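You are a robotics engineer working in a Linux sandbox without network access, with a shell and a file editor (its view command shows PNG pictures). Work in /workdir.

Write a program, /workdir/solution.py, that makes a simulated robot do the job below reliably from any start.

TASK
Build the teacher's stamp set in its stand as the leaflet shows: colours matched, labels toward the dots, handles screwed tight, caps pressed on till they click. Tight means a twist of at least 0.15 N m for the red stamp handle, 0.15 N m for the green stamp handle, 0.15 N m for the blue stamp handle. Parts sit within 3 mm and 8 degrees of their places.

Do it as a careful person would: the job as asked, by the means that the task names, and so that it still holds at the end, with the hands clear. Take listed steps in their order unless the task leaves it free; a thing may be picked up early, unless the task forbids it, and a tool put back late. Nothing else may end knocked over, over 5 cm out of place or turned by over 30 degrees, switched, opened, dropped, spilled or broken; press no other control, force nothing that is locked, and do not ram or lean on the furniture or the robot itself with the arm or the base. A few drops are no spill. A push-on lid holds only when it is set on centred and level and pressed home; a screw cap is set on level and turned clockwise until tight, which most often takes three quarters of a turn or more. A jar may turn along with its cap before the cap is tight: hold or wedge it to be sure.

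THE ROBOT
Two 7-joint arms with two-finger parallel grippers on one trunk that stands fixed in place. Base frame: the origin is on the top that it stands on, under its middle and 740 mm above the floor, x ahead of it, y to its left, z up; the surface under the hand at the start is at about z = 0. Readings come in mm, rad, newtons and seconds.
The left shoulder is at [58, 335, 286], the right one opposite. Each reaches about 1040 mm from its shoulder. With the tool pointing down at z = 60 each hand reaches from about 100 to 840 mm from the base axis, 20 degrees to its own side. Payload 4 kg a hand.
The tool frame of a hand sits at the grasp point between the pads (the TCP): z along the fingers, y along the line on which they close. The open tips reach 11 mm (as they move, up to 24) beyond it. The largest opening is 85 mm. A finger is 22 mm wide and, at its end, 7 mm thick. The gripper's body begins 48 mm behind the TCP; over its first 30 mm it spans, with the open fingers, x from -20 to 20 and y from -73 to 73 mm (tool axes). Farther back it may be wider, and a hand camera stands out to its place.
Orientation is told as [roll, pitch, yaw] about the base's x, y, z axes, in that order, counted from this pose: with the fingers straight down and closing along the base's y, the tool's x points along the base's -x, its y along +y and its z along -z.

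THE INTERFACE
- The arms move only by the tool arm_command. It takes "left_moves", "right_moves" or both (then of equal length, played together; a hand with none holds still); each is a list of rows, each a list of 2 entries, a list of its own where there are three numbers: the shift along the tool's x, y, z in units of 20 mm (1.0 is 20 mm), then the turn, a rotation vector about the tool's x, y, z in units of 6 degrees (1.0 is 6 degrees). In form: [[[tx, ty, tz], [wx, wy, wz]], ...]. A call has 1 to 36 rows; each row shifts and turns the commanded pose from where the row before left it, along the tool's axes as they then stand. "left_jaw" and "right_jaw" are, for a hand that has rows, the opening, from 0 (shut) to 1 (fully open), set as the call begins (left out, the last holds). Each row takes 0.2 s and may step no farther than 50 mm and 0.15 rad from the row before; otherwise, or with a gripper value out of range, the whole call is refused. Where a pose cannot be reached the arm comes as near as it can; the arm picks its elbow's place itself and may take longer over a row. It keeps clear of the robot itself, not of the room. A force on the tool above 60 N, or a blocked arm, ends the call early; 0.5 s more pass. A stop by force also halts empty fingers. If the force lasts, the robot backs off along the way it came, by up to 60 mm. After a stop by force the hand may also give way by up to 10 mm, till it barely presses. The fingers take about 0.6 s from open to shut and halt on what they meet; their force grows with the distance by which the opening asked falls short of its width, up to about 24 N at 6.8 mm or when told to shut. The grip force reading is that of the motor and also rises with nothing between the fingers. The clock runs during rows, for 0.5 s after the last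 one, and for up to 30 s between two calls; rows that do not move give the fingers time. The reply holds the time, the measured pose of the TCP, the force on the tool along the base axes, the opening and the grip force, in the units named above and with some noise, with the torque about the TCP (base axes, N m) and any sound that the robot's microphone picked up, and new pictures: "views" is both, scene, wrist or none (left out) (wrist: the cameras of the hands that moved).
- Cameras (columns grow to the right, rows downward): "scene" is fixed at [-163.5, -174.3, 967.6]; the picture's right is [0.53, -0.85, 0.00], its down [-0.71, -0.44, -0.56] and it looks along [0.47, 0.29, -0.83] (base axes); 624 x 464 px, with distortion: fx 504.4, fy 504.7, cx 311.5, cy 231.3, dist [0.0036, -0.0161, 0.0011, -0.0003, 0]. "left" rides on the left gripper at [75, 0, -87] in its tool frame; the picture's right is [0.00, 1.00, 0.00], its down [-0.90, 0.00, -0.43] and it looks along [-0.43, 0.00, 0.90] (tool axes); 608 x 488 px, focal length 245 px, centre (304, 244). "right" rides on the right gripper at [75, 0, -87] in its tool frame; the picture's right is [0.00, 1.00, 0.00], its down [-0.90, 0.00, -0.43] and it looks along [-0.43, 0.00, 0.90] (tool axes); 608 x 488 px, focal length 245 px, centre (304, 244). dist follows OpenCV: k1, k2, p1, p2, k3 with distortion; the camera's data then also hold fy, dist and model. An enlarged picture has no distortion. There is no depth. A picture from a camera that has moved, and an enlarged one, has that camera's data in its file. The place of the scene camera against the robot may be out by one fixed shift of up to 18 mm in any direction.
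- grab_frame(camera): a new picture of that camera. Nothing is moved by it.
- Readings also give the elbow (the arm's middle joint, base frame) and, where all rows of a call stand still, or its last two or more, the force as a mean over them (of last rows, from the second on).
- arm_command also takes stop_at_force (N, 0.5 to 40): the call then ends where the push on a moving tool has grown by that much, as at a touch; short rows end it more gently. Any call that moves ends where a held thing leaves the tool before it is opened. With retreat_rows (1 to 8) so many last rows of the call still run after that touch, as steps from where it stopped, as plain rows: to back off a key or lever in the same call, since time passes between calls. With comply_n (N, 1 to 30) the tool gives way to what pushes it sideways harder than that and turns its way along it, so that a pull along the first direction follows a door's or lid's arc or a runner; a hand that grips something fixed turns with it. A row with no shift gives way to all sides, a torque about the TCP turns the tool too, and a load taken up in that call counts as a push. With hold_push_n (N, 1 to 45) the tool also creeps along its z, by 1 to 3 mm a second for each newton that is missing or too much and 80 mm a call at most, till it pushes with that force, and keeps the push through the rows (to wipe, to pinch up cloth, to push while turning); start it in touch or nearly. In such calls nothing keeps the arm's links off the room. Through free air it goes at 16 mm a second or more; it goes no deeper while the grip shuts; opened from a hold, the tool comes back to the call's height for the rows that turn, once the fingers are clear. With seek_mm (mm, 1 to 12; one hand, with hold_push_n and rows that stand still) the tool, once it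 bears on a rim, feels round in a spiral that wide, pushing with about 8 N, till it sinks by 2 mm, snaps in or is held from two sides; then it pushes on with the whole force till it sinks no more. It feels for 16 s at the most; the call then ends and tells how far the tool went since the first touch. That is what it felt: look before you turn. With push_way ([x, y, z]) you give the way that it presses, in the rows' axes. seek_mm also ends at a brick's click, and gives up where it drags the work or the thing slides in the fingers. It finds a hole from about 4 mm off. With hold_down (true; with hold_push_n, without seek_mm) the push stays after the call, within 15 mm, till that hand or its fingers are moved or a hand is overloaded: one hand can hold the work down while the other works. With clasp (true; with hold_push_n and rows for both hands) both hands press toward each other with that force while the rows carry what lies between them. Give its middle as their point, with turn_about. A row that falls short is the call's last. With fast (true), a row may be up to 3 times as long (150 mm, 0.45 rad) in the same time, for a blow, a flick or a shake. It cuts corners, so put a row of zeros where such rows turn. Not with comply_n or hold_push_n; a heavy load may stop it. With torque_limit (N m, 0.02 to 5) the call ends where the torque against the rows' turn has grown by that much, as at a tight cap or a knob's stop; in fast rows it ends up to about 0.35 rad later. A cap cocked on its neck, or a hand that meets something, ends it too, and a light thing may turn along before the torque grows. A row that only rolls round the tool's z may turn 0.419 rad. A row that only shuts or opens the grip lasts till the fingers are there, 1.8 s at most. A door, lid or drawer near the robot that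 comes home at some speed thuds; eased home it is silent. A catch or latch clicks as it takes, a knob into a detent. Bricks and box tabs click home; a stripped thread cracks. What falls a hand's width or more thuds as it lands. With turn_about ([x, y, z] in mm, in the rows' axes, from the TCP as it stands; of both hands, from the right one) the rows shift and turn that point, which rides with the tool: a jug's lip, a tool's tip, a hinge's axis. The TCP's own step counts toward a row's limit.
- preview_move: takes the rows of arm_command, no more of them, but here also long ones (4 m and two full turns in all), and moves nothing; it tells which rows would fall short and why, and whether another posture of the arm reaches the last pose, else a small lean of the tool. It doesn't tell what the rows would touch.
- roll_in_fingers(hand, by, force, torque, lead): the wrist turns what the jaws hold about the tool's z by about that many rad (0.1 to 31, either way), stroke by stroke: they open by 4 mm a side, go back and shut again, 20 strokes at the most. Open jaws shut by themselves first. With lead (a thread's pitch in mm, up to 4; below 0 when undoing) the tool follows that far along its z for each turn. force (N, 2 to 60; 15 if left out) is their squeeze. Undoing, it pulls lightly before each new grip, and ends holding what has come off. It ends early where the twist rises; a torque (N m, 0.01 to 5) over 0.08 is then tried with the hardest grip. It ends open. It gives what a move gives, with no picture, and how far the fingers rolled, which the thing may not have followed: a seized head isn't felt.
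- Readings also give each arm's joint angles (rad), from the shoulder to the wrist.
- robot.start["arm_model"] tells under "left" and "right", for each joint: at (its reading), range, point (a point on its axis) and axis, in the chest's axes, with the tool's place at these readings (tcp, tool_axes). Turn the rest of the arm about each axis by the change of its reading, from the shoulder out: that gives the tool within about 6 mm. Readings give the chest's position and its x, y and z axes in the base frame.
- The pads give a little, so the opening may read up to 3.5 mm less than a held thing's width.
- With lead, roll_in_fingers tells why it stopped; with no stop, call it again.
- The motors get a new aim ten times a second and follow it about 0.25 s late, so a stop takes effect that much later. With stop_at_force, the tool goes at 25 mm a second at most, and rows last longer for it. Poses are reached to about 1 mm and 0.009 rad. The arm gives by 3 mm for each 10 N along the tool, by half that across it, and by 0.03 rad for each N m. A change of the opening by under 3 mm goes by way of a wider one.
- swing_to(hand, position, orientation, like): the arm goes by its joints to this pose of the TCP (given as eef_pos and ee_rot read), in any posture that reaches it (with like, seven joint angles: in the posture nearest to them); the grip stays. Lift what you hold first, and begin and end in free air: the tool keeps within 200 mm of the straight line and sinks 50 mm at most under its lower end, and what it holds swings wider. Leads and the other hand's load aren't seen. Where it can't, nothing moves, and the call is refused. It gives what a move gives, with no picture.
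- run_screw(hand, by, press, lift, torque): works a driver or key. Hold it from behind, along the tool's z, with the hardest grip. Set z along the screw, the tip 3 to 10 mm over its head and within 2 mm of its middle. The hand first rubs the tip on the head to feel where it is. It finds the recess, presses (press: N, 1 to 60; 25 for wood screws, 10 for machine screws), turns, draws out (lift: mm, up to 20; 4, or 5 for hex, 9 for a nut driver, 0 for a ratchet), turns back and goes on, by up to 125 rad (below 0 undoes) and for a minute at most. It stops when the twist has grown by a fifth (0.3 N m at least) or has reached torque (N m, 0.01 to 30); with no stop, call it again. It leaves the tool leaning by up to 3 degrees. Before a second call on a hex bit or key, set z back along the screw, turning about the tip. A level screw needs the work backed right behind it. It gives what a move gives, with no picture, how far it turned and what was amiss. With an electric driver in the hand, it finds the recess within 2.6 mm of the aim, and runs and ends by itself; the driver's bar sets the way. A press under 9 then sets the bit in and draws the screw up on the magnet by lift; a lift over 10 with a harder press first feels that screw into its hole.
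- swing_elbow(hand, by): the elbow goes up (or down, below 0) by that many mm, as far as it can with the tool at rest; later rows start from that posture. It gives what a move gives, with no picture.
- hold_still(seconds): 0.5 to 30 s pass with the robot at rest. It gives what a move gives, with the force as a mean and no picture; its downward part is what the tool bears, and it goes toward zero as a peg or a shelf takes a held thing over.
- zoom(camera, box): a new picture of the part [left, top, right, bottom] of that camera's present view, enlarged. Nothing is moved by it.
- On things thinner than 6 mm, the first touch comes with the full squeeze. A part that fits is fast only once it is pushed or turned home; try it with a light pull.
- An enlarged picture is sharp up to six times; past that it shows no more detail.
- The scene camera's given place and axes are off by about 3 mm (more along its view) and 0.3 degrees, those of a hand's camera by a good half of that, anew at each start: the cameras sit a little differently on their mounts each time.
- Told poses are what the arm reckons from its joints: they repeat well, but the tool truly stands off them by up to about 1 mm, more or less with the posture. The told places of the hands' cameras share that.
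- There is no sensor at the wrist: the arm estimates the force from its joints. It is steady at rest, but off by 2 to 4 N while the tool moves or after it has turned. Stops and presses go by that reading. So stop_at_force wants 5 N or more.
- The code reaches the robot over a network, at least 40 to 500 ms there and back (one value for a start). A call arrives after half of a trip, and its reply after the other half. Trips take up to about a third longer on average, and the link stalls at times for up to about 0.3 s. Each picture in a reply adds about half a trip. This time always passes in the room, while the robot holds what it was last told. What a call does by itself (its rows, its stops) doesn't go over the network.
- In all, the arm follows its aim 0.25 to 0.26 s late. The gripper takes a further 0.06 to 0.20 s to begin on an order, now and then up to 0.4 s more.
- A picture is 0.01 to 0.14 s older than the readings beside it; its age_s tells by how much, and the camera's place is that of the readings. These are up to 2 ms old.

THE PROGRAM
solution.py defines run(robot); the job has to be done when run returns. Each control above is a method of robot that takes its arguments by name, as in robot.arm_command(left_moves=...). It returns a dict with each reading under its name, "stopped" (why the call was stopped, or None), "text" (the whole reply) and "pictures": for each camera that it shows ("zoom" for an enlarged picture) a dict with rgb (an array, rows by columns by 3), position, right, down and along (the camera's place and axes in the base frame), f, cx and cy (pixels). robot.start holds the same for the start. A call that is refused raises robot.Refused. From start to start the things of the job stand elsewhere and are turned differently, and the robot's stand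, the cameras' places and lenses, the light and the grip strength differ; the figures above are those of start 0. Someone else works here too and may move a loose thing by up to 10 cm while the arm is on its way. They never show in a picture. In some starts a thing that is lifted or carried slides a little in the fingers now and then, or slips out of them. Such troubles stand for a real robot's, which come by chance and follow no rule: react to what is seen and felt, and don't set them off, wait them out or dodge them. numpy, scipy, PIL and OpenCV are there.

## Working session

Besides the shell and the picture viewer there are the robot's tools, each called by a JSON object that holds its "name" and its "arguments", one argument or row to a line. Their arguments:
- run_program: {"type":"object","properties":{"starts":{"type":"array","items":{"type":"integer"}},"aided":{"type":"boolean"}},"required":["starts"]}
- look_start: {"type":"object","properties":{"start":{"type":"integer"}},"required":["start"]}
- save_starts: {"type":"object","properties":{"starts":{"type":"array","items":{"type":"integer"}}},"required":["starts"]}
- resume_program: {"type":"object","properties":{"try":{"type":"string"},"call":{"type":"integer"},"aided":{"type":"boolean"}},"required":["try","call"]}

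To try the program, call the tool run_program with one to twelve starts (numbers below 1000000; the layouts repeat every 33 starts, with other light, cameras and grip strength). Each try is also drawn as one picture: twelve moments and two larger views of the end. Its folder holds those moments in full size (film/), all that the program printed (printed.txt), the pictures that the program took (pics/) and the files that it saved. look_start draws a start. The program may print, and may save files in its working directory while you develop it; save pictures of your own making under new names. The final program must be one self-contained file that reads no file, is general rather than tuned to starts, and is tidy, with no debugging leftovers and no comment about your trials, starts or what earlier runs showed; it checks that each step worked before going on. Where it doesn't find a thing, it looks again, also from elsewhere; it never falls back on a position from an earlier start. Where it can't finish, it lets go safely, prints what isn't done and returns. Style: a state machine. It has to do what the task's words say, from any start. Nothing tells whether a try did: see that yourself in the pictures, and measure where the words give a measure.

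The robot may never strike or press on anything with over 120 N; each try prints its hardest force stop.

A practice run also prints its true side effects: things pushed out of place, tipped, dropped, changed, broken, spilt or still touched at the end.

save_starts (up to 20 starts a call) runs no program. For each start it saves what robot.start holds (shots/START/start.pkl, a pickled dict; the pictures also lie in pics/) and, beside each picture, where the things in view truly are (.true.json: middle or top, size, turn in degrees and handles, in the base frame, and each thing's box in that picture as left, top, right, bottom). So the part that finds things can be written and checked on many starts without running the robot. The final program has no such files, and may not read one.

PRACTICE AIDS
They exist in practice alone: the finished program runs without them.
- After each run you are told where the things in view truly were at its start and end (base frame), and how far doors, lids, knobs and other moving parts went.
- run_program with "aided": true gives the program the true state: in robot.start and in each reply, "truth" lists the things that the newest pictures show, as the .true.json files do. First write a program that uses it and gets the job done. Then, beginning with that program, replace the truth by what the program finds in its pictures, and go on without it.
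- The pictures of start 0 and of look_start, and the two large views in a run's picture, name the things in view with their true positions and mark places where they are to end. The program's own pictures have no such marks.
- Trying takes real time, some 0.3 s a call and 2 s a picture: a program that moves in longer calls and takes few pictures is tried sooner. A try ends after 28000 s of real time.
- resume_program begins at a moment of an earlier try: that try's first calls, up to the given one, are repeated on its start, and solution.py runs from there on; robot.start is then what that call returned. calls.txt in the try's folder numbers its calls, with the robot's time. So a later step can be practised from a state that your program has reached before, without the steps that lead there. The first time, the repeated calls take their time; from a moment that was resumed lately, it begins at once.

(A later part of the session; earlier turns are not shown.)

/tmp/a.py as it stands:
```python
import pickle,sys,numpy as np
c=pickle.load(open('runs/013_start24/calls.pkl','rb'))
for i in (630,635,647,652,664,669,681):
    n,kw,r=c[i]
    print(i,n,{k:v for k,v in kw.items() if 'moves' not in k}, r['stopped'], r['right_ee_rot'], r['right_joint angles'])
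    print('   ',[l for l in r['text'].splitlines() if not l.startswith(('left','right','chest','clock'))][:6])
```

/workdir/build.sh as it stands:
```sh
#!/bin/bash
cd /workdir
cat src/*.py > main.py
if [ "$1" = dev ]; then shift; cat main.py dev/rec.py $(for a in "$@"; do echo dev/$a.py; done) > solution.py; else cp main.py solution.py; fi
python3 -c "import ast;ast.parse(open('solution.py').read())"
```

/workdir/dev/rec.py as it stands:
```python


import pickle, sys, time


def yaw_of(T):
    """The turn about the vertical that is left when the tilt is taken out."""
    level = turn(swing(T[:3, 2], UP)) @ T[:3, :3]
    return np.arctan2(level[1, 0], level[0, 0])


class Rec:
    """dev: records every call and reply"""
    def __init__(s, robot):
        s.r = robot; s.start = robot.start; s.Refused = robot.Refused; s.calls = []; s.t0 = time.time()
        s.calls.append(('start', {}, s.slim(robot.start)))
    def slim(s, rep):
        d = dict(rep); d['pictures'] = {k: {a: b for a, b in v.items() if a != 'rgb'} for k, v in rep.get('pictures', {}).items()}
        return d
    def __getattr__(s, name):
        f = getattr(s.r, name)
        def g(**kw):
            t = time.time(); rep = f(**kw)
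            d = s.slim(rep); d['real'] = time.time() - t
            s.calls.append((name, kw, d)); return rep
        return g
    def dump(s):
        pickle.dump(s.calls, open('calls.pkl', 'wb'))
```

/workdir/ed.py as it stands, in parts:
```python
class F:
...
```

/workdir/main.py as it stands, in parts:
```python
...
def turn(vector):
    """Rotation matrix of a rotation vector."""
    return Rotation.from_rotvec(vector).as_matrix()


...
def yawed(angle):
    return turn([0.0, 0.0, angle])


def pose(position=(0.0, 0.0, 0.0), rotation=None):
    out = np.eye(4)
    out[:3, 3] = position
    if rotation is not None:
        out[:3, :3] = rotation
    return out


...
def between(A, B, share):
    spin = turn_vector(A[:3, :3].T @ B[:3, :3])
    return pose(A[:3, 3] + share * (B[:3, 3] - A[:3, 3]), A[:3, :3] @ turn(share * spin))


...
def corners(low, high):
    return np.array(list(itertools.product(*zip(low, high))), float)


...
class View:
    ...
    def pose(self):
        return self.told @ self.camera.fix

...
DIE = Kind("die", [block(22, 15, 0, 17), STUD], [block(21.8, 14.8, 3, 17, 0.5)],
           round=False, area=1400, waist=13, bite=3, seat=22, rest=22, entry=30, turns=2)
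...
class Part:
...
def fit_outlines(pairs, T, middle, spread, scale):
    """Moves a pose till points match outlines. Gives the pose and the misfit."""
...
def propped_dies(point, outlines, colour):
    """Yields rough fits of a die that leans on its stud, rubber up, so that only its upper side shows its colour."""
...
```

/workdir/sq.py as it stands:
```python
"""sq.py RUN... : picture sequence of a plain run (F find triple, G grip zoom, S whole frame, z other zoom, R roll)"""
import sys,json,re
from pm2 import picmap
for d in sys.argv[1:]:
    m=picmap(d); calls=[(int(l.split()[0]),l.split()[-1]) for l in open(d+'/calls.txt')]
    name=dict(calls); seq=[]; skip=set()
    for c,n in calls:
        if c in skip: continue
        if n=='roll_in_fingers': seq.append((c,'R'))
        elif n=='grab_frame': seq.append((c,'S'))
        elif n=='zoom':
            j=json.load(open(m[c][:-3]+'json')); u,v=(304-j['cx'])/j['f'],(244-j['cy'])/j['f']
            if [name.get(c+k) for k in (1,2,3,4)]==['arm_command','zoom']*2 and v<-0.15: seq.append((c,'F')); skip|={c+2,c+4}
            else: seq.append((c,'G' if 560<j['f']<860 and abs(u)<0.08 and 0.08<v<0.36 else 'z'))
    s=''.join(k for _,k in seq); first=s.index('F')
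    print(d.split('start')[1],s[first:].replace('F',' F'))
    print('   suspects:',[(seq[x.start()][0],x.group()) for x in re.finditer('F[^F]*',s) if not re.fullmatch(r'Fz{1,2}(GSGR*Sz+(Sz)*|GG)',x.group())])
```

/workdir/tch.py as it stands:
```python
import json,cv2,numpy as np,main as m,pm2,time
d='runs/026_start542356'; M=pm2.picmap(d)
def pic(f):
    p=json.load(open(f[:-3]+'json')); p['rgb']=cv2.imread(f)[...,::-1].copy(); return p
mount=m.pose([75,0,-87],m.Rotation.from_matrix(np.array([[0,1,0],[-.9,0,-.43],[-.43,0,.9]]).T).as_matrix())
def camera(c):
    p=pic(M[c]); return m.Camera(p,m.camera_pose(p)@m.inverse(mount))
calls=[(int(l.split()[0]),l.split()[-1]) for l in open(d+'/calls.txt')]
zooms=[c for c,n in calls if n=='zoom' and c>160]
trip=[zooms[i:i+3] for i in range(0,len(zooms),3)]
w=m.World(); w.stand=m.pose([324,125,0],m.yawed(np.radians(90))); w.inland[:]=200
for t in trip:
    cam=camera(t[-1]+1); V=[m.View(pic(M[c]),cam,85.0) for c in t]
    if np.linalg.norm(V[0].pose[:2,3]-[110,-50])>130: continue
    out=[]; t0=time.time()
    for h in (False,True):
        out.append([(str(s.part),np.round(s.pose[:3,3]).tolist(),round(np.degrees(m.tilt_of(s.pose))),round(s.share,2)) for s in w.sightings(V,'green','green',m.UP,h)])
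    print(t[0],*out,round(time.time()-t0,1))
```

View /workdir/v/m1.png

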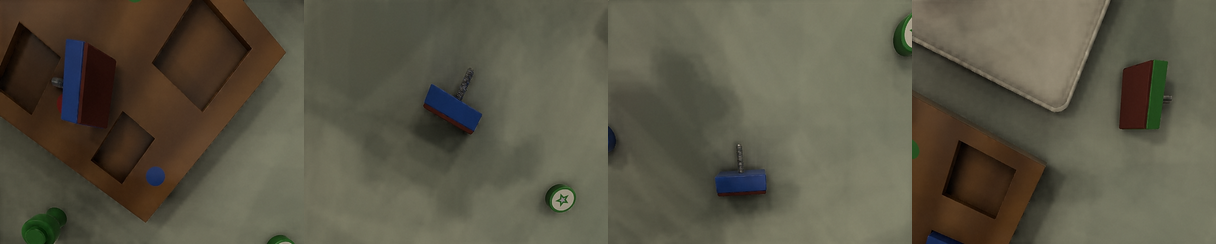

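```bash
cd /workdir && python3 - <<'E'
from ed import F
with F('55_parts.py') as f:
    f.between('def propped_dies','def identify','''def propped_dies(point, outlines, colour):
    """Yields rough fits of a die that leans on its stud, red rubber up, and shows its colour on one side only."""
    if colour not in ("green", "blue"):
        return
    sides = [(corners((-21.8, 14.8, 3), (21.8, 14.8, 17)), [2.15, 0.0, 0.0]),
             (corners((-21.8, -14.8, 3), (-21.8, 14.8, 17)), [0.0, 2.25, 0.0])]
    for (side, lean), half_turn in itertools.product(sides, (0.0, np.pi)):
        pairs, middle = [(outline, side) for outline in outlines], side.mean(axis=0)
        starts = [pose(point, yawed(half_turn + k * np.pi / 4) @ turn(lean)) @ pose(-middle) for k in range(4)]
        T, misfit = min((fit_outlines(pairs, start, middle, [5.0] * 3 + [1e-5, 1e-5, 0.2], 0.4) for start in starts),
                        key=lambda fit: fit[1])
        yield misfit, Part(colour, DIE), T


''')
E
cat src/*.py > main.py; awk 'length>120' main.py | wc -l; diff v/solution_v8.py main.py; export OMP_NUM_THREADS=1 OPENBLAS_NUM_THREADS=1; python3 tl3.py runs/027_start909886 runs/027_start321717 > v/r27.txt 2>&1 & python3 tl3.py runs/026_start518685 runs/026_start632147 > v/r26.txt 2>&1; wait; cat v/r27.txt v/r26.txt; python3 tch.py | sed 's/np.float64//g' | cut -c1-200; python3 sq.py runs/026_* | grep -v suspects | cut -c1-330
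```

```text
0
959a960,973
> def propped_dies(point, outlines, colour):
>     """Yields rough fits of a die that leans on its stud, red rubber up, and shows its colour on one side only."""
>     if colour not in ("green", "blue"):
>         return
>     sides = [(corners((-21.8, 14.8, 3), (21.8, 14.8, 17)), [2.15, 0.0, 0.0]),
>              (corners((-21.8, -14.8, 3), (-21.8, 14.8, 17)), [0.0, 2.25, 0.0])]
>     for (side, lean), half_turn in itertools.product(sides, (0.0, np.pi)):
>         pairs, middle = [(outline, side) for outline in outlines], side.mean(axis=0)
>         starts = [pose(point, yawed(half_turn + k * np.pi / 4) @ turn(lean)) @ pose(-middle) for k in range(4)]
>         T, misfit = min((fit_outlines(pairs, start, middle, [5.0] * 3 + [1e-5, 1e-5, 0.2], 0.4) for start in starts),
>                         key=lambda fit: fit[1])
>         yield misfit, Part(colour, DIE), T
> 
> 
975c989,990
<     for misfit, part, start in sorted(rough, key=lambda fit: fit[0])[:5]:
---
>     likeliest = sorted(rough, key=lambda fit: fit[0])[:5]
>     for misfit, part, start in itertools.chain(likeliest, propped_dies(point, outlines, sign)):
art909886 175 [543. 124.  27.] ('green die', 99, 0.63) ('green die', 124, 0.75)
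art909886 182 [543. 124.  27.] ('green die', 103, 0.57) ('green die', 124, 0.72)
art909886 189 [543. 124.  28.] ('green die', 98, 0.65) ('green die', 125, 0.85)
art909886 205 [541. 123.  26.] ('green die', 78, 0.5) ('green die', 125, 0.84)
art909886 241 [543. 124.  28.] ('green die', 99, 0.63) ('green die', 125, 0.78)
art909886 248 [543. 122.  28.] ('green die', 94, 0.54) ('green die', 125, 0.9)
art909886 256 [543. 123.  19.] ('green die', 79, 0.52) ('green die', 128, 0.73)
art909886 344 [543. 124.  27.] ('green die', 100, 0.67) ('green die', 125, 0.79)
art909886 351 [543. 124.  28.] ('green die', 102, 0.57) ('green die', 124, 0.74)
art909886 369 [541. 123.  28.] ('green die', 122, 0.62) ('green die', 126, 0.85)
art909886 376 [544. 123.  27.] ('green die', 90, 0.6) ('green die', 125, 0.9)
art909886 383 [541. 123.  26.] ('green die', 78, 0.45) ('green die', 125, 0.85)
art909886 416 [ 467. -144.   18.] ('green die', 120, 0.7) ('green die', 125, 0.92)
73 patches 26 reached the new starts 78
art518685 111 [494.  32.  55.] ('blue die', 123, 0.61) ('blue die', 123, 0.62)
art518685 118 [494.  33.  54.] ('blue die', 99, 0.6) ('blue die', 124, 0.71)
art518685 125 [494.  38.  51.] ('blue die', 118, 0.6) ('blue die', 118, 0.6)
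art518685 266 [ 671. -120.   29.] ('green die', 125, 0.73) ('green die', 127, 0.89)
art632147 464 [511. 218.  45.] ('blue cap', 84, 0.5) ('blue die', 31, 0.6)
art632147 464 [510. 214.  23.] ('blue cap', 90, 0.43) ('blue die', 30, 0.57)
59 patches 19 reached the new starts 60
164 [('green mount', [122.0, -61.0, 7.0], 35, (0.72))] [('green die', [82.0, -28.0, 6.0], 2, (0.8)), ('green mount', [124.0, -66.0, 4.0], 1, (0.99))] 2.2
172 [] [('green die', [82.0, -28.0, 4.0], 1, (0.86)), ('green mount', [123.0, -66.0, 5.0], 1, (0.98))] 2.3
191 [] [('green die', [81.0, -30.0, -5.0], 3, (0.9)), ('green mount', [124.0, -69.0, -3.0], 1, (0.97))] 2.1
199 [] [('green die', [84.0, -28.0, -2.0], 3, (0.85)), ('green mount', [125.0, -66.0, -2.0], 1, (0.9))] 2.1
207 [] [('green die', [83.0, -28.0, -4.0], 1, (0.83)), ('green mount', [125.0, -67.0, -4.0], 2, (0.82))] 2.0
215 [('green die', [83.0, -29.0, -4.0], 3, (0.92))] [('green die', [83.0, -29.0, -4.0], 3, (0.91)), ('green mount', [124.0, -69.0, -5.0], 3, (0.87))] 2.0
270 [] [('green die', [80.0, -28.0, 4.0], 4, (0.84)), ('green mount', [123.0, -67.0, 5.0], 3, (0.91))] 1.1
286 [] [('green die', [80.0, -28.0, 4.0], 2, (0.8)), ('green mount', [123.0, -67.0, 5.0], 4, (0.88))] 2.2
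313 [] [('green die', [82.0, -29.0, -4.0], 1, (0.91)), ('green mount', [124.0, -67.0, -3.0], 0, (0.95))] 2.0
375 [] [('green mount', [124.0, -66.0, 4.0], 6, (0.87)), ('green die', [81.0, -28.0, 3.0], 2, (0.79))] 1.5
383 [] [('green die', [82.0, -29.0, 4.0], 2, (0.87)), ('green mount', [124.0, -67.0, 4.0], 2, (0.97))] 2.0
391 [] [('green die', [81.0, -28.0, 4.0], 2, (0.82)), ('green mount', [124.0, -66.0, 5.0], 6, (0.87))] 1.0
399 [('green mount', [124.0, -67.0, 3.0], 0, (0.99))] [('green die', [82.0, -28.0, 3.0], 3, (0.84)), ('green mount', [124.0, -67.0, 3.0], 0, (0.99))] 1.6
407 [] [('green mount', [125.0, -66.0, 5.0], 1, (0.95)), ('green die', [82.0, -28.0, 3.0], 3, (0.87))] 2.2
458 [] [('green die', [82.0, -27.0, 4.0], 1, (0.86)), ('green mount', [124.0, -65.0, 4.0], 0, (1.0))] 2.1
466 [] [('green die', [82.0, -26.0, 3.0], 2, (0.86)), ('green mount', [124.0, -65.0, 4.0], 1, (0.92))] 2.1
476 [('green mount', [124.0, -67.0, 4.0], 1, (0.99))] [('green die', [82.0, -28.0, 4.0], 1, (0.83)), ('green mount', [124.0, -67.0, 4.0], 1, (0.99))] 1.7
121071  FzGG FzGSGSz FzGSGSz FzGG FzGSGSz FzzGSGSGSzz FzzG FzzGSGSzz Fz FzzG FzzGSGSzz FzGSGRRSz FzGG FzGSGRRSz FzGSGRRSz FzGG FzGSGSz FzGSGSz FzGG FzGSGSz FzGSGSzSzSzSSz
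290091  FzGSGSz Fz FzGG FzGG FzG FzGSGSz FzGG FzGSGSz FzzGSGSzz FzzGSGSzz FzzGG FzzGSGSzz FzGSGRRSz FS FzGSGRRSz FzGSGRRSz FzGSGSz FzGSGSz FzGSGSz FzGSGSzSzSzSz
33227  FzGSGSz FzGSGSz FzGSGSz Fzz FS FzzGG FzzGSGSzz FzzGSGSzz FzzGSGSzz FzGG FzGSGRRSz FzGG FzGSGRRSz FzGSGRRSz FzGG FzGSGSz FzGSGSz FzGSGSz FzGG FzGSGSzSzSzSz
412754  FzGG FzGSGSz FS FzGG FzGSGSz FzG FzGSGSz FzzGSGSzz FzzGG FzzGSGSzz FzzGSGSzz FzGSGRRSz FzGSGRRSz FzGSGRRSz FzGG FzGSGSz FS FzGSGSz FzGG FzGSGSz FzGSGSzSzSzSz
518685  FzG F F FzGG Fz FzGG FzGSGSz FzG FzGG FzGG FzGSGSz FzGG FzGG FzGSGSz FzzGG FzzGSGSzz FzzGG FzzGSGSzz FzzGG FzzGSGSzz FzGSGSGRRSz FzGSGRRSz FzGSGRRSz FzGSGSz FzGSGSz FzGSGSz FzGSGSzSzSzSz
542356  FzGSGSz FzG FS FS FS FS FS FS FS FS FS FSSSSSSSSSSSSS FS FS FS FS FS FS FS FSSSSSSSSSSSSS FS FS FS FS FS FSSSSSSSSSSSSS FS FS FS FS
632147  FzGSGSz Fz FzGG FzGSGSz FzGSGSz FzzGSGSzz FzzGG FzzGSGSzz FzzGSGSzz FzGG FzGSGRRSz FzGSGRRSz FzGSGRRSz FzGSGSz FzGSGSz FzGSGSz FzGSGSzSzSzSz
714960  FzGSGSz FzGSGSz FzGSGSz FzzGSGSzz FzzGG FzzGSGSzz FzzGSGSzz FzGSGRRSz FzGG FzGSGRRSz FzGSGRRSz FzGG FzGSGSz FzGSGSz FzGSGSz FzG FS FzGSGSzSzSzSz
778609  FzGSGSz FzGSGSz Fz FzGSGSz FzzGSGSzz FzzGSGSzz FS FS FzzGG FzzGSGSzz FzGSGRRSz FzGSGRRSz FzGG FzGSGRRSz FzGSGSz FzGSGSz FzGG FzGSGSz FzGSGSzSzSzSz
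796310  FzGG FzGSGSz FzGSGSz FzGG FzGSGSG FzGSGSz FzzGG FzzGSGSzz FzzGG FzzGSGSzz FzzGG FzzGSGSzz FzGSGRRSz FzGSGRRSz FzGSGRRSz FzGG FzGSGSz FzGSGSz FzGSGSz FzGG FzGSGSzSzSzSz
898981  FzGSGSz FzGG FzGSGSz FzGSGSz FzzGG FzzGSGSzz FzzGSGSzz FzzGSGSzz FzGSGRRSz FzGSGRRSz FzGSGRRSz FzGSGSz FzGG FzGG FzGSGSz FzGSGSz FzGSGSzSzSzSz
900843  FzGG FzGSGSz FzGSGSz FzGSGSz FzzGSGSzz FzzGSGSzz FzzGSGSzz FzGSGRRSz FzGSGRRSz FzGSGRRSz FzGSGSz Fz Fz FzGSGSz FzGSGSz FzGSGSzSzSzSz
```

```bash
cd /workdir && ./build.sh && cmp main.py solution.py && rm -rf src_v9 && cp -r src src_v9 && cp solution.py v/solution_v9.py && python3 -c "import solution; print('ok')"; for s in 656264 39334 564174 259652 403108 215369 96032 645793 355858 331134 121545 74979; do echo -n "$s:$((s%33)):$(ls -d runs/*_start$s 2>/dev/null | wc -l) "; done
```

```text
ok
656264:26:0 39334:31:0 564174:6:0 259652:8:0 403108:13:0 215369:11:0 96032:2:0 645793:16:0 355858:19:0 331134:12:0 121545:6:0 74979:3:0 
```

{"name": "run_program", "arguments": {
  "starts": [656264,39334,564174,259652,403108,215369,96032,645793,355858,331134,121545,74979],
  "aided": false
}}

```text
start 656264: the program ran to its end; ended at 1609 s after 830 calls; force stops 0; side effects: none; picture: runs/028_start656264/film.png
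truly, at the start (base frame, mm): stamp stand middle [415.0, 30.0, 15.0], turned 0.0 degrees; red stamp die middle [472.0, -106.0, 21.0], turned 179.0 degrees; red stamp mount middle [725.0, -119.0, 10.0], turned -61.0 degrees; green stamp die middle [726.0, 149.0, 25.0], turned -168.0 degrees; green stamp mount middle [695.0, 24.0, 14.0], turned -125.0 degrees; blue stamp die middle [561.0, -37.0, 21.0], turned 135.0 degrees; blue stamp mount middle [860.0, -104.0, 10.0], turned -62.0 degrees; small ink pad middle [68.0, 93.0, 15.0], turned 168.0 degrees; red stamp handle middle [430.0, -245.0, 26.0], turned 177.0 degrees; red picture cap middle [101.0, -39.0, 11.0], turned 142.0 degrees; green stamp handle middle [142.0, 281.0, 26.0], turned -86.0 degrees; green picture cap middle [207.0, -17.0, 14.0], turned -137.0 degrees; blue stamp handle middle [69.0, 31.0, 14.0], turned 111.0 degrees; blue picture cap middle [231.0, -79.0, 6.0], turned 123.0 degrees; stamp set leaflet middle [461.0, 294.0, 133.0], turned 0.0 degrees; handle board middle [193.0, 65.0, 10.0], turned 2.0 degrees
truly, at the end (base frame, mm): stamp stand middle [411.0, 30.0, 15.0], turned 0.0 degrees; red stamp mount middle [370.0, 81.0, 43.0], turned 1.0 degrees; green stamp mount middle [453.0, 81.0, 43.0], turned 1.0 degrees; blue stamp mount middle [369.0, -2.0, 43.0], turned 1.0 degrees; small ink pad middle [453.0, -10.0, 33.0], turned 90.0 degrees; red stamp handle middle [369.0, 82.0, 79.0], turned 158.0 degrees; red picture cap middle [369.0, 82.0, 105.0], turned 83.0 degrees; green stamp handle middle [453.0, 82.0, 79.0], turned -99.0 degrees; green picture cap middle [453.0, 82.0, 105.0], turned -165.0 degrees; blue stamp handle middle [369.0, -2.0, 79.0], turned 125.0 degrees; blue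 picture cap middle [369.0, -2.0, 105.0], turned -115.0 degrees; stamp set leaflet middle [461.0, 294.0, 133.0], turned 0.0 degrees
truly, parts that move: copier power switch turns from 0 (shut) to 50 (open) degrees: 50 at the start, 50 to 50 on the way, 50 at the end
The stamp set is built.

start 39334: the program ran to its end; ended at 1490 s after 622 calls; force stops 0; side effects: none; picture: runs/028_start39334/film.png
truly, at the start (base frame, mm): stamp stand middle [330.0, 285.0, 15.0], turned -90.0 degrees; red stamp die middle [397.0, 26.0, 25.0], turned -171.0 degrees; red stamp mount middle [426.0, 148.0, 10.0], turned 146.0 degrees; green stamp die middle [198.0, 263.0, 21.0], turned 167.0 degrees; green stamp mount middle [296.0, 132.0, 10.0], turned 21.0 degrees; blue stamp die middle [415.0, -71.0, 25.0], turned -108.0 degrees; blue stamp mount middle [190.0, 59.0, 10.0], turned 158.0 degrees; small ink pad middle [339.0, 677.0, 11.0], turned -61.0 degrees; red stamp handle middle [447.0, 492.0, 20.0], turned -122.0 degrees; red picture cap middle [451.0, 364.0, 6.0], turned -110.0 degrees; green stamp handle middle [498.0, 619.0, 26.0], turned 127.0 degrees; green picture cap middle [351.0, 405.0, 14.0], turned -115.0 degrees; blue stamp handle middle [223.0, 439.0, 26.0], turned -127.0 degrees; blue picture cap middle [432.0, 672.0, 6.0], turned -45.0 degrees; handle board middle [350.0, 500.0, 10.0], turned -90.0 degrees; die tray middle [355.0, -15.0, 6.0], turned 0.0 degrees
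truly, at the end (base frame, mm): stamp stand middle [331.0, 280.0, 15.0], turned -93.0 degrees; red stamp mount middle [385.0, 320.0, 43.0], turned -93.0 degrees; green stamp die middle [381.0, 235.0, 43.0], turned -93.0 degrees; green stamp mount middle [381.0, 236.0, 43.0], turned -93.0 degrees; blue stamp mount middle [302.0, 325.0, 43.0], turned -93.0 degrees; small ink pad middle [289.0, 241.0, 33.0], turned 177.0 degrees; red stamp handle middle [385.0, 319.0, 79.0], turned 123.0 degrees; red picture cap middle [385.0, 319.0, 105.0], turned -166.0 degrees; green stamp handle middle [381.0, 235.0, 79.0], turned 104.0 degrees; green picture cap middle [381.0, 235.0, 105.0], turned -103.0 degrees; blue stamp handle middle [302.0, 324.0, 79.0], turned 65.0 degrees; blue picture cap middle [302.0, 324.0, 105.0], turned -161.0 degrees; blue printed t-shirt middle [415.0, -237.0, 37.0], its own corners (two of the hem, then the upper outer ends) [[335.0, -245.0, 6.0], [408.0, -229.0, 5.0], [461.0, -337.0, 5.0], [359.0, -167.0, 5.0]], the middle of its top edge [507.0, -261.0, 6.0], 20% lying open; shirt tub middle [420.0, -250.0, 45.0], turned -90.0 degrees; handle board middle [350.0, 500.0, 10.0], turned -90.0 degrees
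The stamp set is built.

start 564174: the program ran to its end; ended at 1675 s after 853 calls; force stops 0; side effects: none; picture: runs/028_start564174/film.png
truly, at the start (base frame, mm): stamp stand middle [243.0, 245.0, 15.0], turned -86.0 degrees; red stamp die middle [187.0, 88.0, 21.0], turned -4.0 degrees; red stamp mount middle [482.0, -103.0, 10.0], turned -125.0 degrees; green stamp die middle [391.0, 132.0, 21.0], turned -76.0 degrees; green stamp mount middle [290.0, 102.0, 10.0], turned -1.0 degrees; blue stamp mount middle [93.0, -53.0, 10.0], turned 169.0 degrees; small ink pad middle [222.0, 626.0, 11.0], turned 65.0 degrees; red stamp handle middle [405.0, 190.0, 26.0], turned 172.0 degrees; red picture cap middle [189.0, 381.0, 6.0], turned -106.0 degrees; green stamp handle middle [511.0, 472.0, 14.0], turned 112.0 degrees; green picture cap middle [149.0, 467.0, 6.0], turned -77.0 degrees; blue stamp handle middle [216.0, 484.0, 34.0], turned -58.0 degrees; blue picture cap middle [431.0, 584.0, 6.0], turned 71.0 degrees; die tray middle [305.0, -65.0, 6.0], turned 0.0 degrees; stamp set leaflet middle [553.0, 220.0, 133.0], turned -90.0 degrees; handle board middle [300.0, 450.0, 10.0], turned -90.0 degrees
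truly, at the end (base frame, mm): stamp stand middle [244.0, 245.0, 15.0], turned -86.0 degrees; red stamp mount middle [293.0, 291.0, 43.0], turned -86.0 degrees; green stamp mount middle [300.0, 208.0, 43.0], turned -86.0 degrees; blue stamp mount middle [208.0, 285.0, 43.0], turned -86.0 degrees; small ink pad middle [206.0, 199.0, 33.0], turned 94.0 degrees; red stamp handle middle [293.0, 291.0, 79.0], turned -129.0 degrees; red picture cap middle [293.0, 291.0, 105.0], turned 129.0 degrees; green stamp handle middle [299.0, 207.0, 79.0], turned 156.0 degrees; green picture cap middle [299.0, 207.0, 105.0], turned -142.0 degrees; blue stamp handle middle [209.0, 285.0, 79.0], turned -83.0 degrees; blue picture cap middle [209.0, 285.0, 105.0], turned -174.0 degrees; blue printed t-shirt middle [365.0, -287.0, 37.0], its own corners (two of the hem, then the upper outer ends) [[285.0, -295.0, 6.0], [358.0, -278.0, 5.0], [411.0, -387.0, 5.0], [309.0, -217.0, 5.0]], the middle of its top edge [457.0, -311.0, 6.0], 20% lying open; shirt tub middle [370.0, -300.0, 45.0], turned -90.0 degrees; handle board middle [300.0, 450.0, 10.0], turned -90.0 degrees; die tray middle [305.0, -65.0, 6.0], turned 0.0 degrees
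truly, parts that move: yellow gift box left side turns from 90 (shut) to 0 (open) degrees: 0 at the start, 0 to 0 on the way, 0 at the end; copier power switch turns from 0 (shut) to 50 (open) degrees: 50 at the start, 50 to 50 on the way, 50 at the end; yellow gift box left lid wing turns from 90 (shut) to 0 (open) degrees: 0 at the start, 0 to 0 on the way, 0 at the end; yellow gift box left back ear turns from 90 (shut) to 0 (open) degrees: 0 at the start, 0 to 0 on the way, 0 at the end; yellow gift box left front ear turns from 90 (shut) to 0 (open) degrees: -0 at the start, -0 to -0 on the way, -0 at the end
The stamp set is built.

start 259652: the program ran to its end; ended at 1565 s after 722 calls; force stops 0; side effects: none; picture: runs/028_start259652/film.png
truly, at the start (base frame, mm): stamp stand middle [412.0, 21.0, 15.0], turned 0.0 degrees; red stamp die middle [626.0, -138.0, 21.0], turned 78.0 degrees; red stamp mount middle [709.0, 120.0, 14.0], turned 33.0 degrees; green stamp die middle [697.0, -183.0, 21.0], turned -71.0 degrees; green stamp mount middle [545.0, -77.0, 10.0], turned 138.0 degrees; blue stamp die middle [768.0, -136.0, 21.0], turned 38.0 degrees; blue stamp mount middle [706.0, 49.0, 14.0], turned 99.0 degrees; small ink pad middle [200.0, 44.0, 19.0], turned -140.0 degrees; red picture cap middle [250.0, -127.0, 6.0], turned 175.0 degrees; green stamp handle middle [318.0, -122.0, 26.0], turned 51.0 degrees; green picture cap middle [572.0, 93.0, 6.0], turned -167.0 degrees; blue stamp handle middle [297.0, -29.0, 34.0], turned 163.0 degrees; blue picture cap middle [61.0, 55.0, 6.0], turned -19.0 degrees; stamp set leaflet middle [395.0, 280.0, 133.0], turned -7.0 degrees; handle board middle [200.0, 50.0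, 10.0], turned 0.0 degrees; die tray middle [715.0, 55.0, 6.0], turned 90.0 degrees
truly, at the end (base frame, mm): stamp stand middle [412.0, 17.0, 15.0], turned 1.0 degrees; red stamp mount middle [370.0, 69.0, 43.0], turned 1.0 degrees; green stamp mount middle [453.0, 70.0, 43.0], turned 1.0 degrees; blue stamp mount middle [371.0, -16.0, 43.0], turned 1.0 degrees; small ink pad middle [454.0, -22.0, 33.0], turned 91.0 degrees; red stamp handle middle [370.0, 69.0, 79.0], turned 48.0 degrees; red picture cap middle [370.0, 69.0, 105.0], turned 126.0 degrees; green stamp handle middle [453.0, 70.0, 79.0], turned 15.0 degrees; green picture cap middle [453.0, 70.0, 105.0], turned -93.0 degrees; blue stamp handle middle [371.0, -15.0, 79.0], turned 119.0 degrees; blue picture cap middle [371.0, -15.0, 105.0], turned -43.0 degrees; stamp set leaflet middle [411.0, 311.0, 133.0], turned -14.0 degrees
truly, parts that move: copier power switch turns from 0 (shut) to 50 (open) degrees: 50 at the start, 50 to 50 on the way, 50 at the end
The stamp set is built.

start 403108: the program ran to its end; ended at 1293 s after 683 calls; force stops 0; side effects: none; picture: runs/028_start403108/film.png
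truly, at the start (base frame, mm): stamp stand middle [353.0, 149.0, 15.0], turned -179.0 degrees; red stamp die middle [113.0, -58.0, 21.0], turned 83.0 degrees; red stamp mount middle [564.0, -157.0, 10.0], turned 62.0 degrees; green stamp die middle [450.0, -89.0, 25.0], turned 167.0 degrees; green stamp mount middle [358.0, -151.0, 14.0], turned -73.0 degrees; blue stamp die middle [259.0, -119.0, 25.0], turned 86.0 degrees; blue stamp mount middle [179.0, -12.0, 10.0], turned 61.0 degrees; small ink pad middle [314.0, 571.0, 11.0], turned 157.0 degrees; red stamp handle middle [231.0, 108.0, 26.0], turned -58.0 degrees; red picture cap middle [193.0, 322.0, 6.0], turned 44.0 degrees; green stamp handle middle [238.0, 240.0, 26.0], turned -84.0 degrees; green picture cap middle [323.0, 22.0, 6.0], turned -12.0 degrees; blue stamp handle middle [438.0, 264.0, 14.0], turned 180.0 degrees; blue picture cap middle [353.0, 331.0, 14.0], turned -3.0 degrees; handle board middle [353.0, 390.0, 10.0], turned -90.0 degrees; stamp set leaflet middle [595.0, 157.0, 133.0], turned -89.0 degrees
truly, at the end (base frame, mm): stamp stand middle [350.0, 149.0, 15.0], turned -178.0 degrees; red stamp die middle [393.0, 99.0, 43.0], turned 2.0 degrees; red stamp mount middle [393.0, 99.0, 43.0], turned -178.0 degrees; green stamp die middle [310.0, 96.0, 43.0], turned -178.0 degrees; green stamp mount middle [310.0, 96.0, 43.0], turned -178.0 degrees; blue stamp die middle [391.0, 182.0, 43.0], turned 3.0 degrees; blue stamp mount middle [391.0, 182.0, 43.0], turned -177.0 degrees; small ink pad middle [307.0, 188.0, 33.0], turned -178.0 degrees; red stamp handle middle [393.0, 99.0, 79.0], turned -78.0 degrees; red picture cap middle [393.0, 99.0, 105.0], turned 10.0 degrees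; green stamp handle middle [310.0, 96.0, 79.0], turned -68.0 degrees; green picture cap middle [310.0, 96.0, 105.0], turned 29.0 degrees; blue stamp handle middle [391.0, 182.0, 79.0], turned 129.0 degrees; blue picture cap middle [391.0, 182.0, 105.0], turned -105.0 degrees; blue printed t-shirt middle [415.0, -337.0, 37.0], its own corners (two of the hem, then the upper outer ends) [[335.0, -345.0, 6.0], [408.0, -328.0, 5.0], [461.0, -437.0, 5.0], [359.0, -267.0, 5.0]], the middle of its top edge [507.0, -361.0, 6.0], 20% lying open; shirt tub middle [420.0, -350.0, 45.0], turned -90.0 degrees
The stamp set is built.

start 215369: the program ran to its end; ended at 1378 s after 692 calls; force stops 0; side effects: none; picture: runs/028_start215369/film.png
truly, at the start (base frame, mm): stamp stand middle [415.0, 30.0, 15.0], turned 0.0 degrees; red stamp die middle [582.0, 84.0, 21.0], turned -167.0 degrees; red stamp mount middle [778.0, 236.0, 10.0], turned -91.0 degrees; green stamp die middle [678.0, 30.0, 25.0], turned -162.0 degrees; green stamp mount middle [736.0, -211.0, 10.0], turned 90.0 degrees; blue stamp die middle [557.0, 11.0, 21.0], turned -170.0 degrees; blue stamp mount middle [709.0, 104.0, 14.0], turned -8.0 degrees; small ink pad middle [282.0, -37.0, 19.0], turned 112.0 degrees; red stamp handle middle [396.0, -119.0, 26.0], turned -93.0 degrees; red picture cap middle [323.0, -172.0, 6.0], turned -7.0 degrees; green stamp handle middle [269.0, 164.0, 26.0], turned -96.0 degrees; green picture cap middle [210.0, -64.0, 6.0], turned -149.0 degrees; blue picture cap middle [153.0, 97.0, 14.0], turned 107.0 degrees; stamp set leaflet middle [440.0, 290.0, 133.0], turned 0.0 degrees; handle board middle [200.0, 50.0, 10.0], turned 0.0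 degrees; die tray middle [715.0, 55.0, 6.0], turned 90.0 degrees
truly, at the end (base frame, mm): stamp stand middle [411.0, 29.0, 15.0], turned 1.0 degrees; red stamp mount middle [369.0, 82.0, 43.0], turned 0.0 degrees; green stamp mount middle [453.0, 81.0, 43.0], turned 1.0 degrees; blue stamp mount middle [369.0, -3.0, 43.0], turned 1.0 degrees; small ink pad middle [453.0, -11.0, 33.0], turned -90.0 degrees; red stamp handle middle [369.0, 81.0, 79.0], turned 177.0 degrees; red picture cap middle [369.0, 81.0, 105.0], turned -34.0 degrees; green stamp handle middle [453.0, 81.0, 79.0], turned 131.0 degrees; green picture cap middle [453.0, 81.0, 105.0], turned -83.0 degrees; blue stamp handle middle [370.0, -3.0, 79.0], turned -23.0 degrees; blue picture cap middle [370.0, -3.0, 105.0], turned 10.0 degrees; stamp set leaflet middle [453.0, 322.0, 133.0], turned -7.0 degrees
truly, parts that move: copier power switch turns from 0 (shut) to 50 (open) degrees: 50 at the start, 50 to 50 on the way, 50 at the end
The stamp set is built.

start 96032: the program ran to its end; ended at 1484 s after 676 calls; force stops 0; side effects: none; picture: runs/028_start96032/film.png
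truly, at the start (base frame, mm): stamp stand middle [456.0, -5.0, 15.0], turned -90.0 degrees; red stamp die middle [662.0, -1.0, 25.0], turned -122.0 degrees; red stamp mount middle [737.0, 106.0, 14.0], turned -158.0 degrees; green stamp die middle [716.0, 240.0, 21.0], turned 35.0 degrees; green stamp mount middle [589.0, 113.0, 10.0], turned -149.0 degrees; blue stamp die middle [769.0, 43.0, 25.0], turned -88.0 degrees; blue stamp mount middle [649.0, -95.0, 10.0], turned 0.0 degrees; small ink pad middle [92.0, -58.0, 17.0], turned -134.0 degrees; red stamp handle middle [261.0, 23.0, 34.0], turned -105.0 degrees; red picture cap middle [133.0, 236.0, 6.0], turned 53.0 degrees; green stamp handle middle [318.0, -50.0, 16.0], turned -107.0 degrees; green picture cap middle [484.0, 154.0, 6.0], turned 76.0 degrees; blue stamp handle middle [164.0, 25.0, 34.0], turned -144.0 degrees; blue picture cap middle [40.0, 111.0, 6.0], turned -155.0 degrees; stamp set leaflet middle [437.0, 303.0, 133.0], turned 0.0 degrees; copier power switch middle [141.0, 558.0, 185.0], turned to 50.0 degrees (shut 0.0, open 50.0)
truly, at the end (base frame, mm): stamp stand middle [455.0, -6.0, 15.0], turned -90.0 degrees; red stamp mount middle [507.0, 36.0, 43.0], turned -89.0 degrees; green stamp mount middle [508.0, -48.0, 43.0], turned -89.0 degrees; blue stamp mount middle [423.0, 35.0, 43.0], turned -89.0 degrees; small ink pad middle [416.0, -47.0, 33.0], turned -180.0 degrees; red stamp handle middle [507.0, 36.0, 79.0], turned -106.0 degrees; red picture cap middle [507.0, 36.0, 105.0], turned 58.0 degrees; green stamp handle middle [507.0, -48.0, 79.0], turned -141.0 degrees; green picture cap middle [507.0, -48.0, 105.0], turned 149.0 degrees; blue stamp handle middle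 [423.0, 35.0, 79.0], turned -113.0 degrees; blue picture cap middle [423.0, 35.0, 105.0], turned -172.0 degrees; stamp set leaflet middle [437.0, 303.0, 133.0], turned 0.0 degrees
truly, parts that move: copier power switch turns from 0 (shut) to 50 (open) degrees: 50 at the start, 50 to 50 on the way, 50 at the end
The stamp set is built.

start 645793: the program ran to its end; ended at 1335 s after 739 calls; force stops 0; side effects: none; picture: runs/028_start645793/film.png
truly, at the start (base frame, mm): stamp stand middle [426.0, 6.0, 15.0], turned 3.0 degrees; red stamp die middle [735.0, 260.0, 21.0], turned -21.0 degrees; red stamp mount middle [643.0, -93.0, 10.0], turned -2.0 degrees; green stamp die middle [728.0, 68.0, 25.0], turned 170.0 degrees; green stamp mount middle [735.0, 153.0, 14.0], turned 170.0 degrees; blue stamp die middle [812.0, -134.0, 21.0], turned 106.0 degrees; blue stamp mount middle [582.0, 86.0, 10.0], turned -66.0 degrees; small ink pad middle [221.0, -77.0, 11.0], turned 24.0 degrees; red stamp handle middle [119.0, -15.0, 34.0], turned -136.0 degrees; red picture cap middle [369.0, 134.0, 6.0], turned 160.0 degrees; green stamp handle middle [194.0, 23.0, 34.0], turned -47.0 degrees; green picture cap middle [121.0, 212.0, 6.0], turned -176.0 degrees; blue stamp handle middle [255.0, 171.0, 14.0], turned 150.0 degrees; blue picture cap middle [175.0, 106.0, 14.0], turned 77.0 degrees; stamp set leaflet middle [400.0, 291.0, 133.0], turned -3.0 degrees
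truly, at the end (base frame, mm): stamp stand middle [425.0, 4.0, 15.0], turned 3.0 degrees; red stamp mount middle [381.0, 53.0, 43.0], turned 3.0 degrees; green stamp mount middle [465.0, 59.0, 43.0], turned 3.0 degrees; blue stamp mount middle [386.0, -31.0, 43.0], turned 3.0 degrees; small ink pad middle [469.0, -33.0, 33.0], turned 93.0 degrees; red stamp handle middle [381.0, 54.0, 79.0], turned -143.0 degrees; red picture cap middle [381.0, 54.0, 105.0], turned 163.0 degrees; green stamp handle middle [464.0, 59.0, 79.0], turned -44.0 degrees; green picture cap middle [464.0, 59.0, 105.0], turned -126.0 degrees; blue stamp handle middle [386.0, -30.0, 79.0], turned 64.0 degrees; blue picture cap middle [386.0, -30.0, 105.0], turned -50.0 degrees; stamp set leaflet middle [400.0, 291.0, 133.0], turned -3.0 degrees
truly, parts that move: copier power switch turns from 0 (shut) to 50 (open) degrees: 50 at the start, 50 to 50 on the way, 50 at the end
The stamp set is built.

start 355858: the program ran to its end; ended at 1349 s after 651 calls; force stops 0; side effects: none; picture: runs/028_start355858/film.png
truly, at the start (base frame, mm): stamp stand middle [403.0, 15.0, 15.0], turned 1.0 degrees; red stamp die middle [608.0, -150.0, 21.0], turned 80.0 degrees; red stamp mount middle [564.0, 2.0, 10.0], turned -168.0 degrees; green stamp die middle [697.0, 230.0, 21.0], turned 43.0 degrees; green stamp mount middle [796.0, 218.0, 10.0], turned 176.0 degrees; blue stamp die middle [571.0, 68.0, 21.0], turned -2.0 degrees; blue stamp mount middle [681.0, 45.0, 14.0], turned 139.0 degrees; small ink pad middle [127.0, -34.0, 19.0], turned 175.0 degrees; red stamp handle middle [45.0, 98.0, 26.0], turned 83.0 degrees; red picture cap middle [346.0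, -125.0, 6.0], turned 3.0 degrees; green stamp handle middle [173.0, 211.0, 26.0], turned 46.0 degrees; green picture cap middle [205.0, -123.0, 6.0], turned 165.0 degrees; blue stamp handle middle [205.0, -16.0, 34.0], turned -10.0 degrees; blue picture cap middle [210.0, 96.0, 14.0], turned 167.0 degrees; stamp set leaflet middle [442.0, 297.0, 133.0], turned -2.0 degrees; die tray middle [715.0, 55.0, 6.0], turned 90.0 degrees
truly, at the end (base frame, mm): stamp stand middle [402.0, 14.0, 15.0], turned 1.0 degrees; red stamp mount middle [360.0, 64.0, 43.0], turned 1.0 degrees; green stamp mount middle [443.0, 66.0, 43.0], turned 2.0 degrees; blue stamp mount middle [361.0, -18.0, 43.0], turned 1.0 degrees; small ink pad middle [445.0, -26.0, 33.0], turned -179.0 degrees; red stamp handle middle [360.0, 64.0, 79.0], turned 67.0 degrees; red picture cap middle [360.0, 64.0, 105.0], turned 50.0 degrees; green stamp handle middle [443.0, 66.0, 79.0], turned -110.0 degrees; green picture cap middle [443.0, 66.0, 105.0], turned 113.0 degrees; blue stamp handle middle [361.0, -19.0, 79.0], turned -163.0 degrees; blue picture cap middle [361.0, -19.0, 105.0], turned 86.0 degrees; stamp set leaflet middle [442.0, 297.0, 133.0], turned -2.0 degrees
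truly, parts that move: copier power switch turns from 0 (shut) to 50 (open) degrees: 50 at the start, 50 to 50 on the way, 50 at the end
The stamp set is built.

start 331134: the program ran to its end; ended at 1661 s after 739 calls; force stops 0; side effects: none; picture: runs/028_start331134/film.png
truly, at the start (base frame, mm): stamp stand middle [222.0, 123.0, 15.0], turned -93.0 degrees; red stamp die middle [422.0, -242.0, 21.0], turned -157.0 degrees; red stamp mount middle [259.0, -192.0, 14.0], turned 88.0 degrees; green stamp die middle [341.0, -218.0, 25.0], turned 25.0 degrees; green stamp mount middle [193.0, -216.0, 14.0], turned 106.0 degrees; blue stamp die middle [25.0, -165.0, 21.0], turned 130.0 degrees; blue stamp mount middle [123.0, -35.0, 10.0], turned 87.0 degrees; small ink pad middle [204.0, 463.0, 16.0], turned 132.0 degrees; red stamp handle middle [279.0, 521.0, 26.0], turned -133.0 degrees; green stamp handle middle [36.0, 178.0, 26.0], turned -25.0 degrees; green picture cap middle [224.0, 255.0, 14.0], turned -56.0 degrees; blue stamp handle middle [278.0, 330.0, 34.0], turned 168.0 degrees; blue picture cap middle [455.0, 392.0, 6.0], turned 63.0 degrees; stamp set leaflet middle [490.0, 110.0, 133.0], turned -90.0 degrees; copier power switch middle [758.0, 410.0, 185.0], turned to 50.0 degrees (shut 0.0, open 50.0); die tray middle [255.0, -165.0, 6.0], turned 0.0 degrees
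truly, at the end (base frame, mm): stamp stand middle [223.0, 122.0, 15.0], turned -93.0 degrees; red stamp mount middle [276.0, 162.0, 43.0], turned -93.0 degrees; green stamp mount middle [271.0, 78.0, 43.0], turned -93.0 degrees; blue stamp mount middle [193.0, 166.0, 43.0], turned -93.0 degrees; small ink pad middle [181.0, 83.0, 33.0], turned -3.0 degrees; red stamp handle middle [276.0, 161.0, 79.0], turned -176.0 degrees; red picture cap middle [276.0, 161.0, 105.0], turned -115.0 degrees; green stamp handle middle [272.0, 78.0, 79.0], turned -127.0 degrees; green picture cap middle [272.0, 78.0, 105.0], turned -155.0 degrees; blue stamp handle middle [193.0, 166.0, 79.0], turned 152.0 degrees; blue picture cap middle [193.0, 166.0, 105.0], turned -47.0 degrees; blue printed t-shirt middle [315.0, -387.0, 37.0], its own corners (two of the hem, then the upper outer ends) [[235.0, -395.0, 6.0], [308.0, -379.0, 5.0], [361.0, -487.0, 5.0], [259.0, -317.0, 5.0]], the middle of its top edge [407.0, -411.0, 6.0], 20% lying open; shirt tub middle [320.0, -400.0, 45.0], turned -90.0 degrees; copier power switch middle [758.0, 410.0, 185.0], turned to 50.0 degrees (shut 0.0, open 50.0); handle board middle [261.0, 341.0, 10.0], turned -89.0 degrees
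truly, parts that move: copier power switch turns from 0 (shut) to 50 (open) degrees: 50 at the start, 50 to 50 on the way, 50 at the end; yellow gift box left back ear turns from 90 (shut) to 0 (open) degrees: 0 at the start, 0 to 0 on the way, 0 at the end; yellow gift box left front ear turns from 90 (shut) to 0 (open) degrees: -0 at the start, -0 to -0 on the way, -0 at the end; yellow gift box left side turns from 90 (shut) to 0 (open) degrees: 0 at the start, 0 to 0 on the way, 0 at the end
The stamp set is built.

start 121545: the program ran to its end; ended at 2120 s after 1129 calls; force stops 0; side effects: none; picture: runs/028_start121545/film.png
truly, at the start (base frame, mm): stamp stand middle [243.0, 245.0, 15.0], turned -86.0 degrees; red stamp die middle [187.0, 88.0, 21.0], turned -4.0 degrees; red stamp mount middle [482.0, -103.0, 10.0], turned -125.0 degrees; green stamp die middle [391.0, 132.0, 21.0], turned -76.0 degrees; green stamp mount middle [290.0, 102.0, 10.0], turned -1.0 degrees; blue stamp die middle [60.0, -136.0, 21.0], turned -98.0 degrees; blue stamp mount middle [93.0, -53.0, 10.0], turned 169.0 degrees; small ink pad middle [223.0, 626.0, 11.0], turned 65.0 degrees; red stamp handle middle [405.0, 190.0, 26.0], turned 172.0 degrees; red picture cap middle [189.0, 381.0, 6.0], turned -106.0 degrees; green stamp handle middle [512.0, 471.0, 14.0], turned 112.0 degrees; blue stamp handle middle [216.0, 484.0, 34.0], turned -58.0 degrees; blue picture cap middle [431.0, 584.0, 6.0], turned 71.0 degrees; die tray middle [305.0, -65.0, 6.0], turned 0.0 degrees; stamp set leaflet middle [554.0, 219.0, 133.0], turned -90.0 degrees; handle board middle [300.0, 450.0, 10.0], turned -90.0 degrees
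truly, at the end (base frame, mm): stamp stand middle [245.0, 237.0, 15.0], turned -87.0 degrees; red stamp mount middle [295.0, 281.0, 43.0], turned -86.0 degrees; green stamp mount middle [300.0, 197.0, 43.0], turned -87.0 degrees; blue stamp mount middle [210.0, 276.0, 43.0], turned -87.0 degrees; small ink pad middle [207.0, 193.0, 33.0], turned 93.0 degrees; red stamp handle middle [295.0, 281.0, 79.0], turned -124.0 degrees; red picture cap middle [295.0, 281.0, 105.0], turned 85.0 degrees; green stamp handle middle [300.0, 197.0, 79.0], turned -128.0 degrees; green picture cap middle [300.0, 197.0, 105.0], turned 96.0 degrees; blue stamp handle middle [211.0, 277.0, 79.0], turned -19.0 degrees; blue picture cap middle [211.0, 277.0, 105.0], turned 59.0 degrees; blue printed t-shirt middle [365.0, -287.0, 37.0], its own corners (two of the hem, then the upper outer ends) [[285.0, -295.0, 6.0], [358.0, -279.0, 5.0], [411.0, -387.0, 5.0], [309.0, -217.0, 5.0]], the middle of its top edge [457.0, -311.0, 6.0], 20% lying open; shirt tub middle [370.0, -300.0, 45.0], turned -90.0 degrees; handle board middle [300.0, 450.0, 10.0], turned -90.0 degrees; stamp set leaflet middle [554.0, 219.0, 133.0], turned -90.0 degrees; copier power switch middle [808.0, 510.0, 185.0], turned to 50.0 degrees (shut 0.0, open 50.0)
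truly, parts that move: copier power switch turns from 0 (shut) to 50 (open) degrees: 50 at the start, 50 to 50 on the way, 50 at the end
The stamp set is built.

start 74979: the program ran to its end; ended at 1647 s after 806 calls; force stops 0; side effects: none; picture: runs/028_start74979/film.png
truly, at the start (base frame, mm): stamp stand middle [276.0, 207.0, 15.0], turned -91.0 degrees; red stamp die middle [155.0, -152.0, 21.0], turned 86.0 degrees; red stamp mount middle [485.0, -84.0, 10.0], turned 3.0 degrees; green stamp die middle [285.0, 63.0, 21.0], turned -81.0 degrees; green stamp mount middle [246.0, -118.0, 14.0], turned 37.0 degrees; blue stamp die middle [248.0, -49.0, 25.0], turned 46.0 degrees; blue stamp mount middle [341.0, 72.0, 10.0], turned 94.0 degrees; small ink pad middle [190.0, 536.0, 17.0], turned 127.0 degrees; red stamp handle middle [187.0, 368.0, 26.0], turned -140.0 degrees; red picture cap middle [88.0, 254.0, 6.0], turned 5.0 degrees; green stamp handle middle [421.0, 371.0, 14.0], turned -91.0 degrees; green picture cap middle [175.0, 451.0, 6.0], turned 99.0 degrees; blue stamp handle middle [264.0, 593.0, 26.0], turned -20.0 degrees; blue picture cap middle [357.0, 622.0, 6.0], turned -137.0 degrees; die tray middle [299.0, -72.0, 6.0], turned 1.0 degrees; stamp set leaflet middle [546.0, 230.0, 133.0], turned -89.0 degrees
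truly, at the end (base frame, mm): stamp stand middle [274.0, 198.0, 15.0], turned -92.0 degrees; red stamp mount middle [326.0, 238.0, 43.0], turned -91.0 degrees; green stamp mount middle [325.0, 154.0, 43.0], turned -90.0 degrees; blue stamp mount middle [243.0, 240.0, 43.0], turned -91.0 degrees; small ink pad middle [233.0, 157.0, 33.0], turned -2.0 degrees; red stamp handle middle [327.0, 239.0, 79.0], turned -128.0 degrees; red picture cap middle [327.0, 239.0, 105.0], turned 117.0 degrees; green stamp handle middle [325.0, 155.0, 79.0], turned 93.0 degrees; green picture cap middle [325.0, 155.0, 105.0], turned 23.0 degrees; blue stamp handle middle [244.0, 241.0, 79.0], turned -90.0 degrees; blue picture cap middle [244.0, 241.0, 105.0], turned 91.0 degrees; blue printed t-shirt middle [365.0, -287.0, 37.0], its own corners (two of the hem, then the upper outer ends) [[285.0, -295.0, 6.0], [358.0, -279.0, 5.0], [411.0, -387.0, 5.0], [309.0, -217.0, 5.0]], the middle of its top edge [457.0, -311.0, 6.0], 20% lying open; shirt tub middle [370.0, -300.0, 45.0], turned -90.0 degrees; handle board middle [300.0, 450.0, 10.0], turned -90.0 degrees; stamp set leaflet middle [546.0, 230.0, 133.0], turned -89.0 degrees; copier power switch middle [808.0, 510.0, 185.0], turned to 50.0 degrees (shut 0.0, open 50.0)
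truly, parts that move: copier power switch turns from 0 (shut) to 50 (open) degrees: 50 at the start, 50 to 50 on the way, 50 at the end
The stamp set is built.
```

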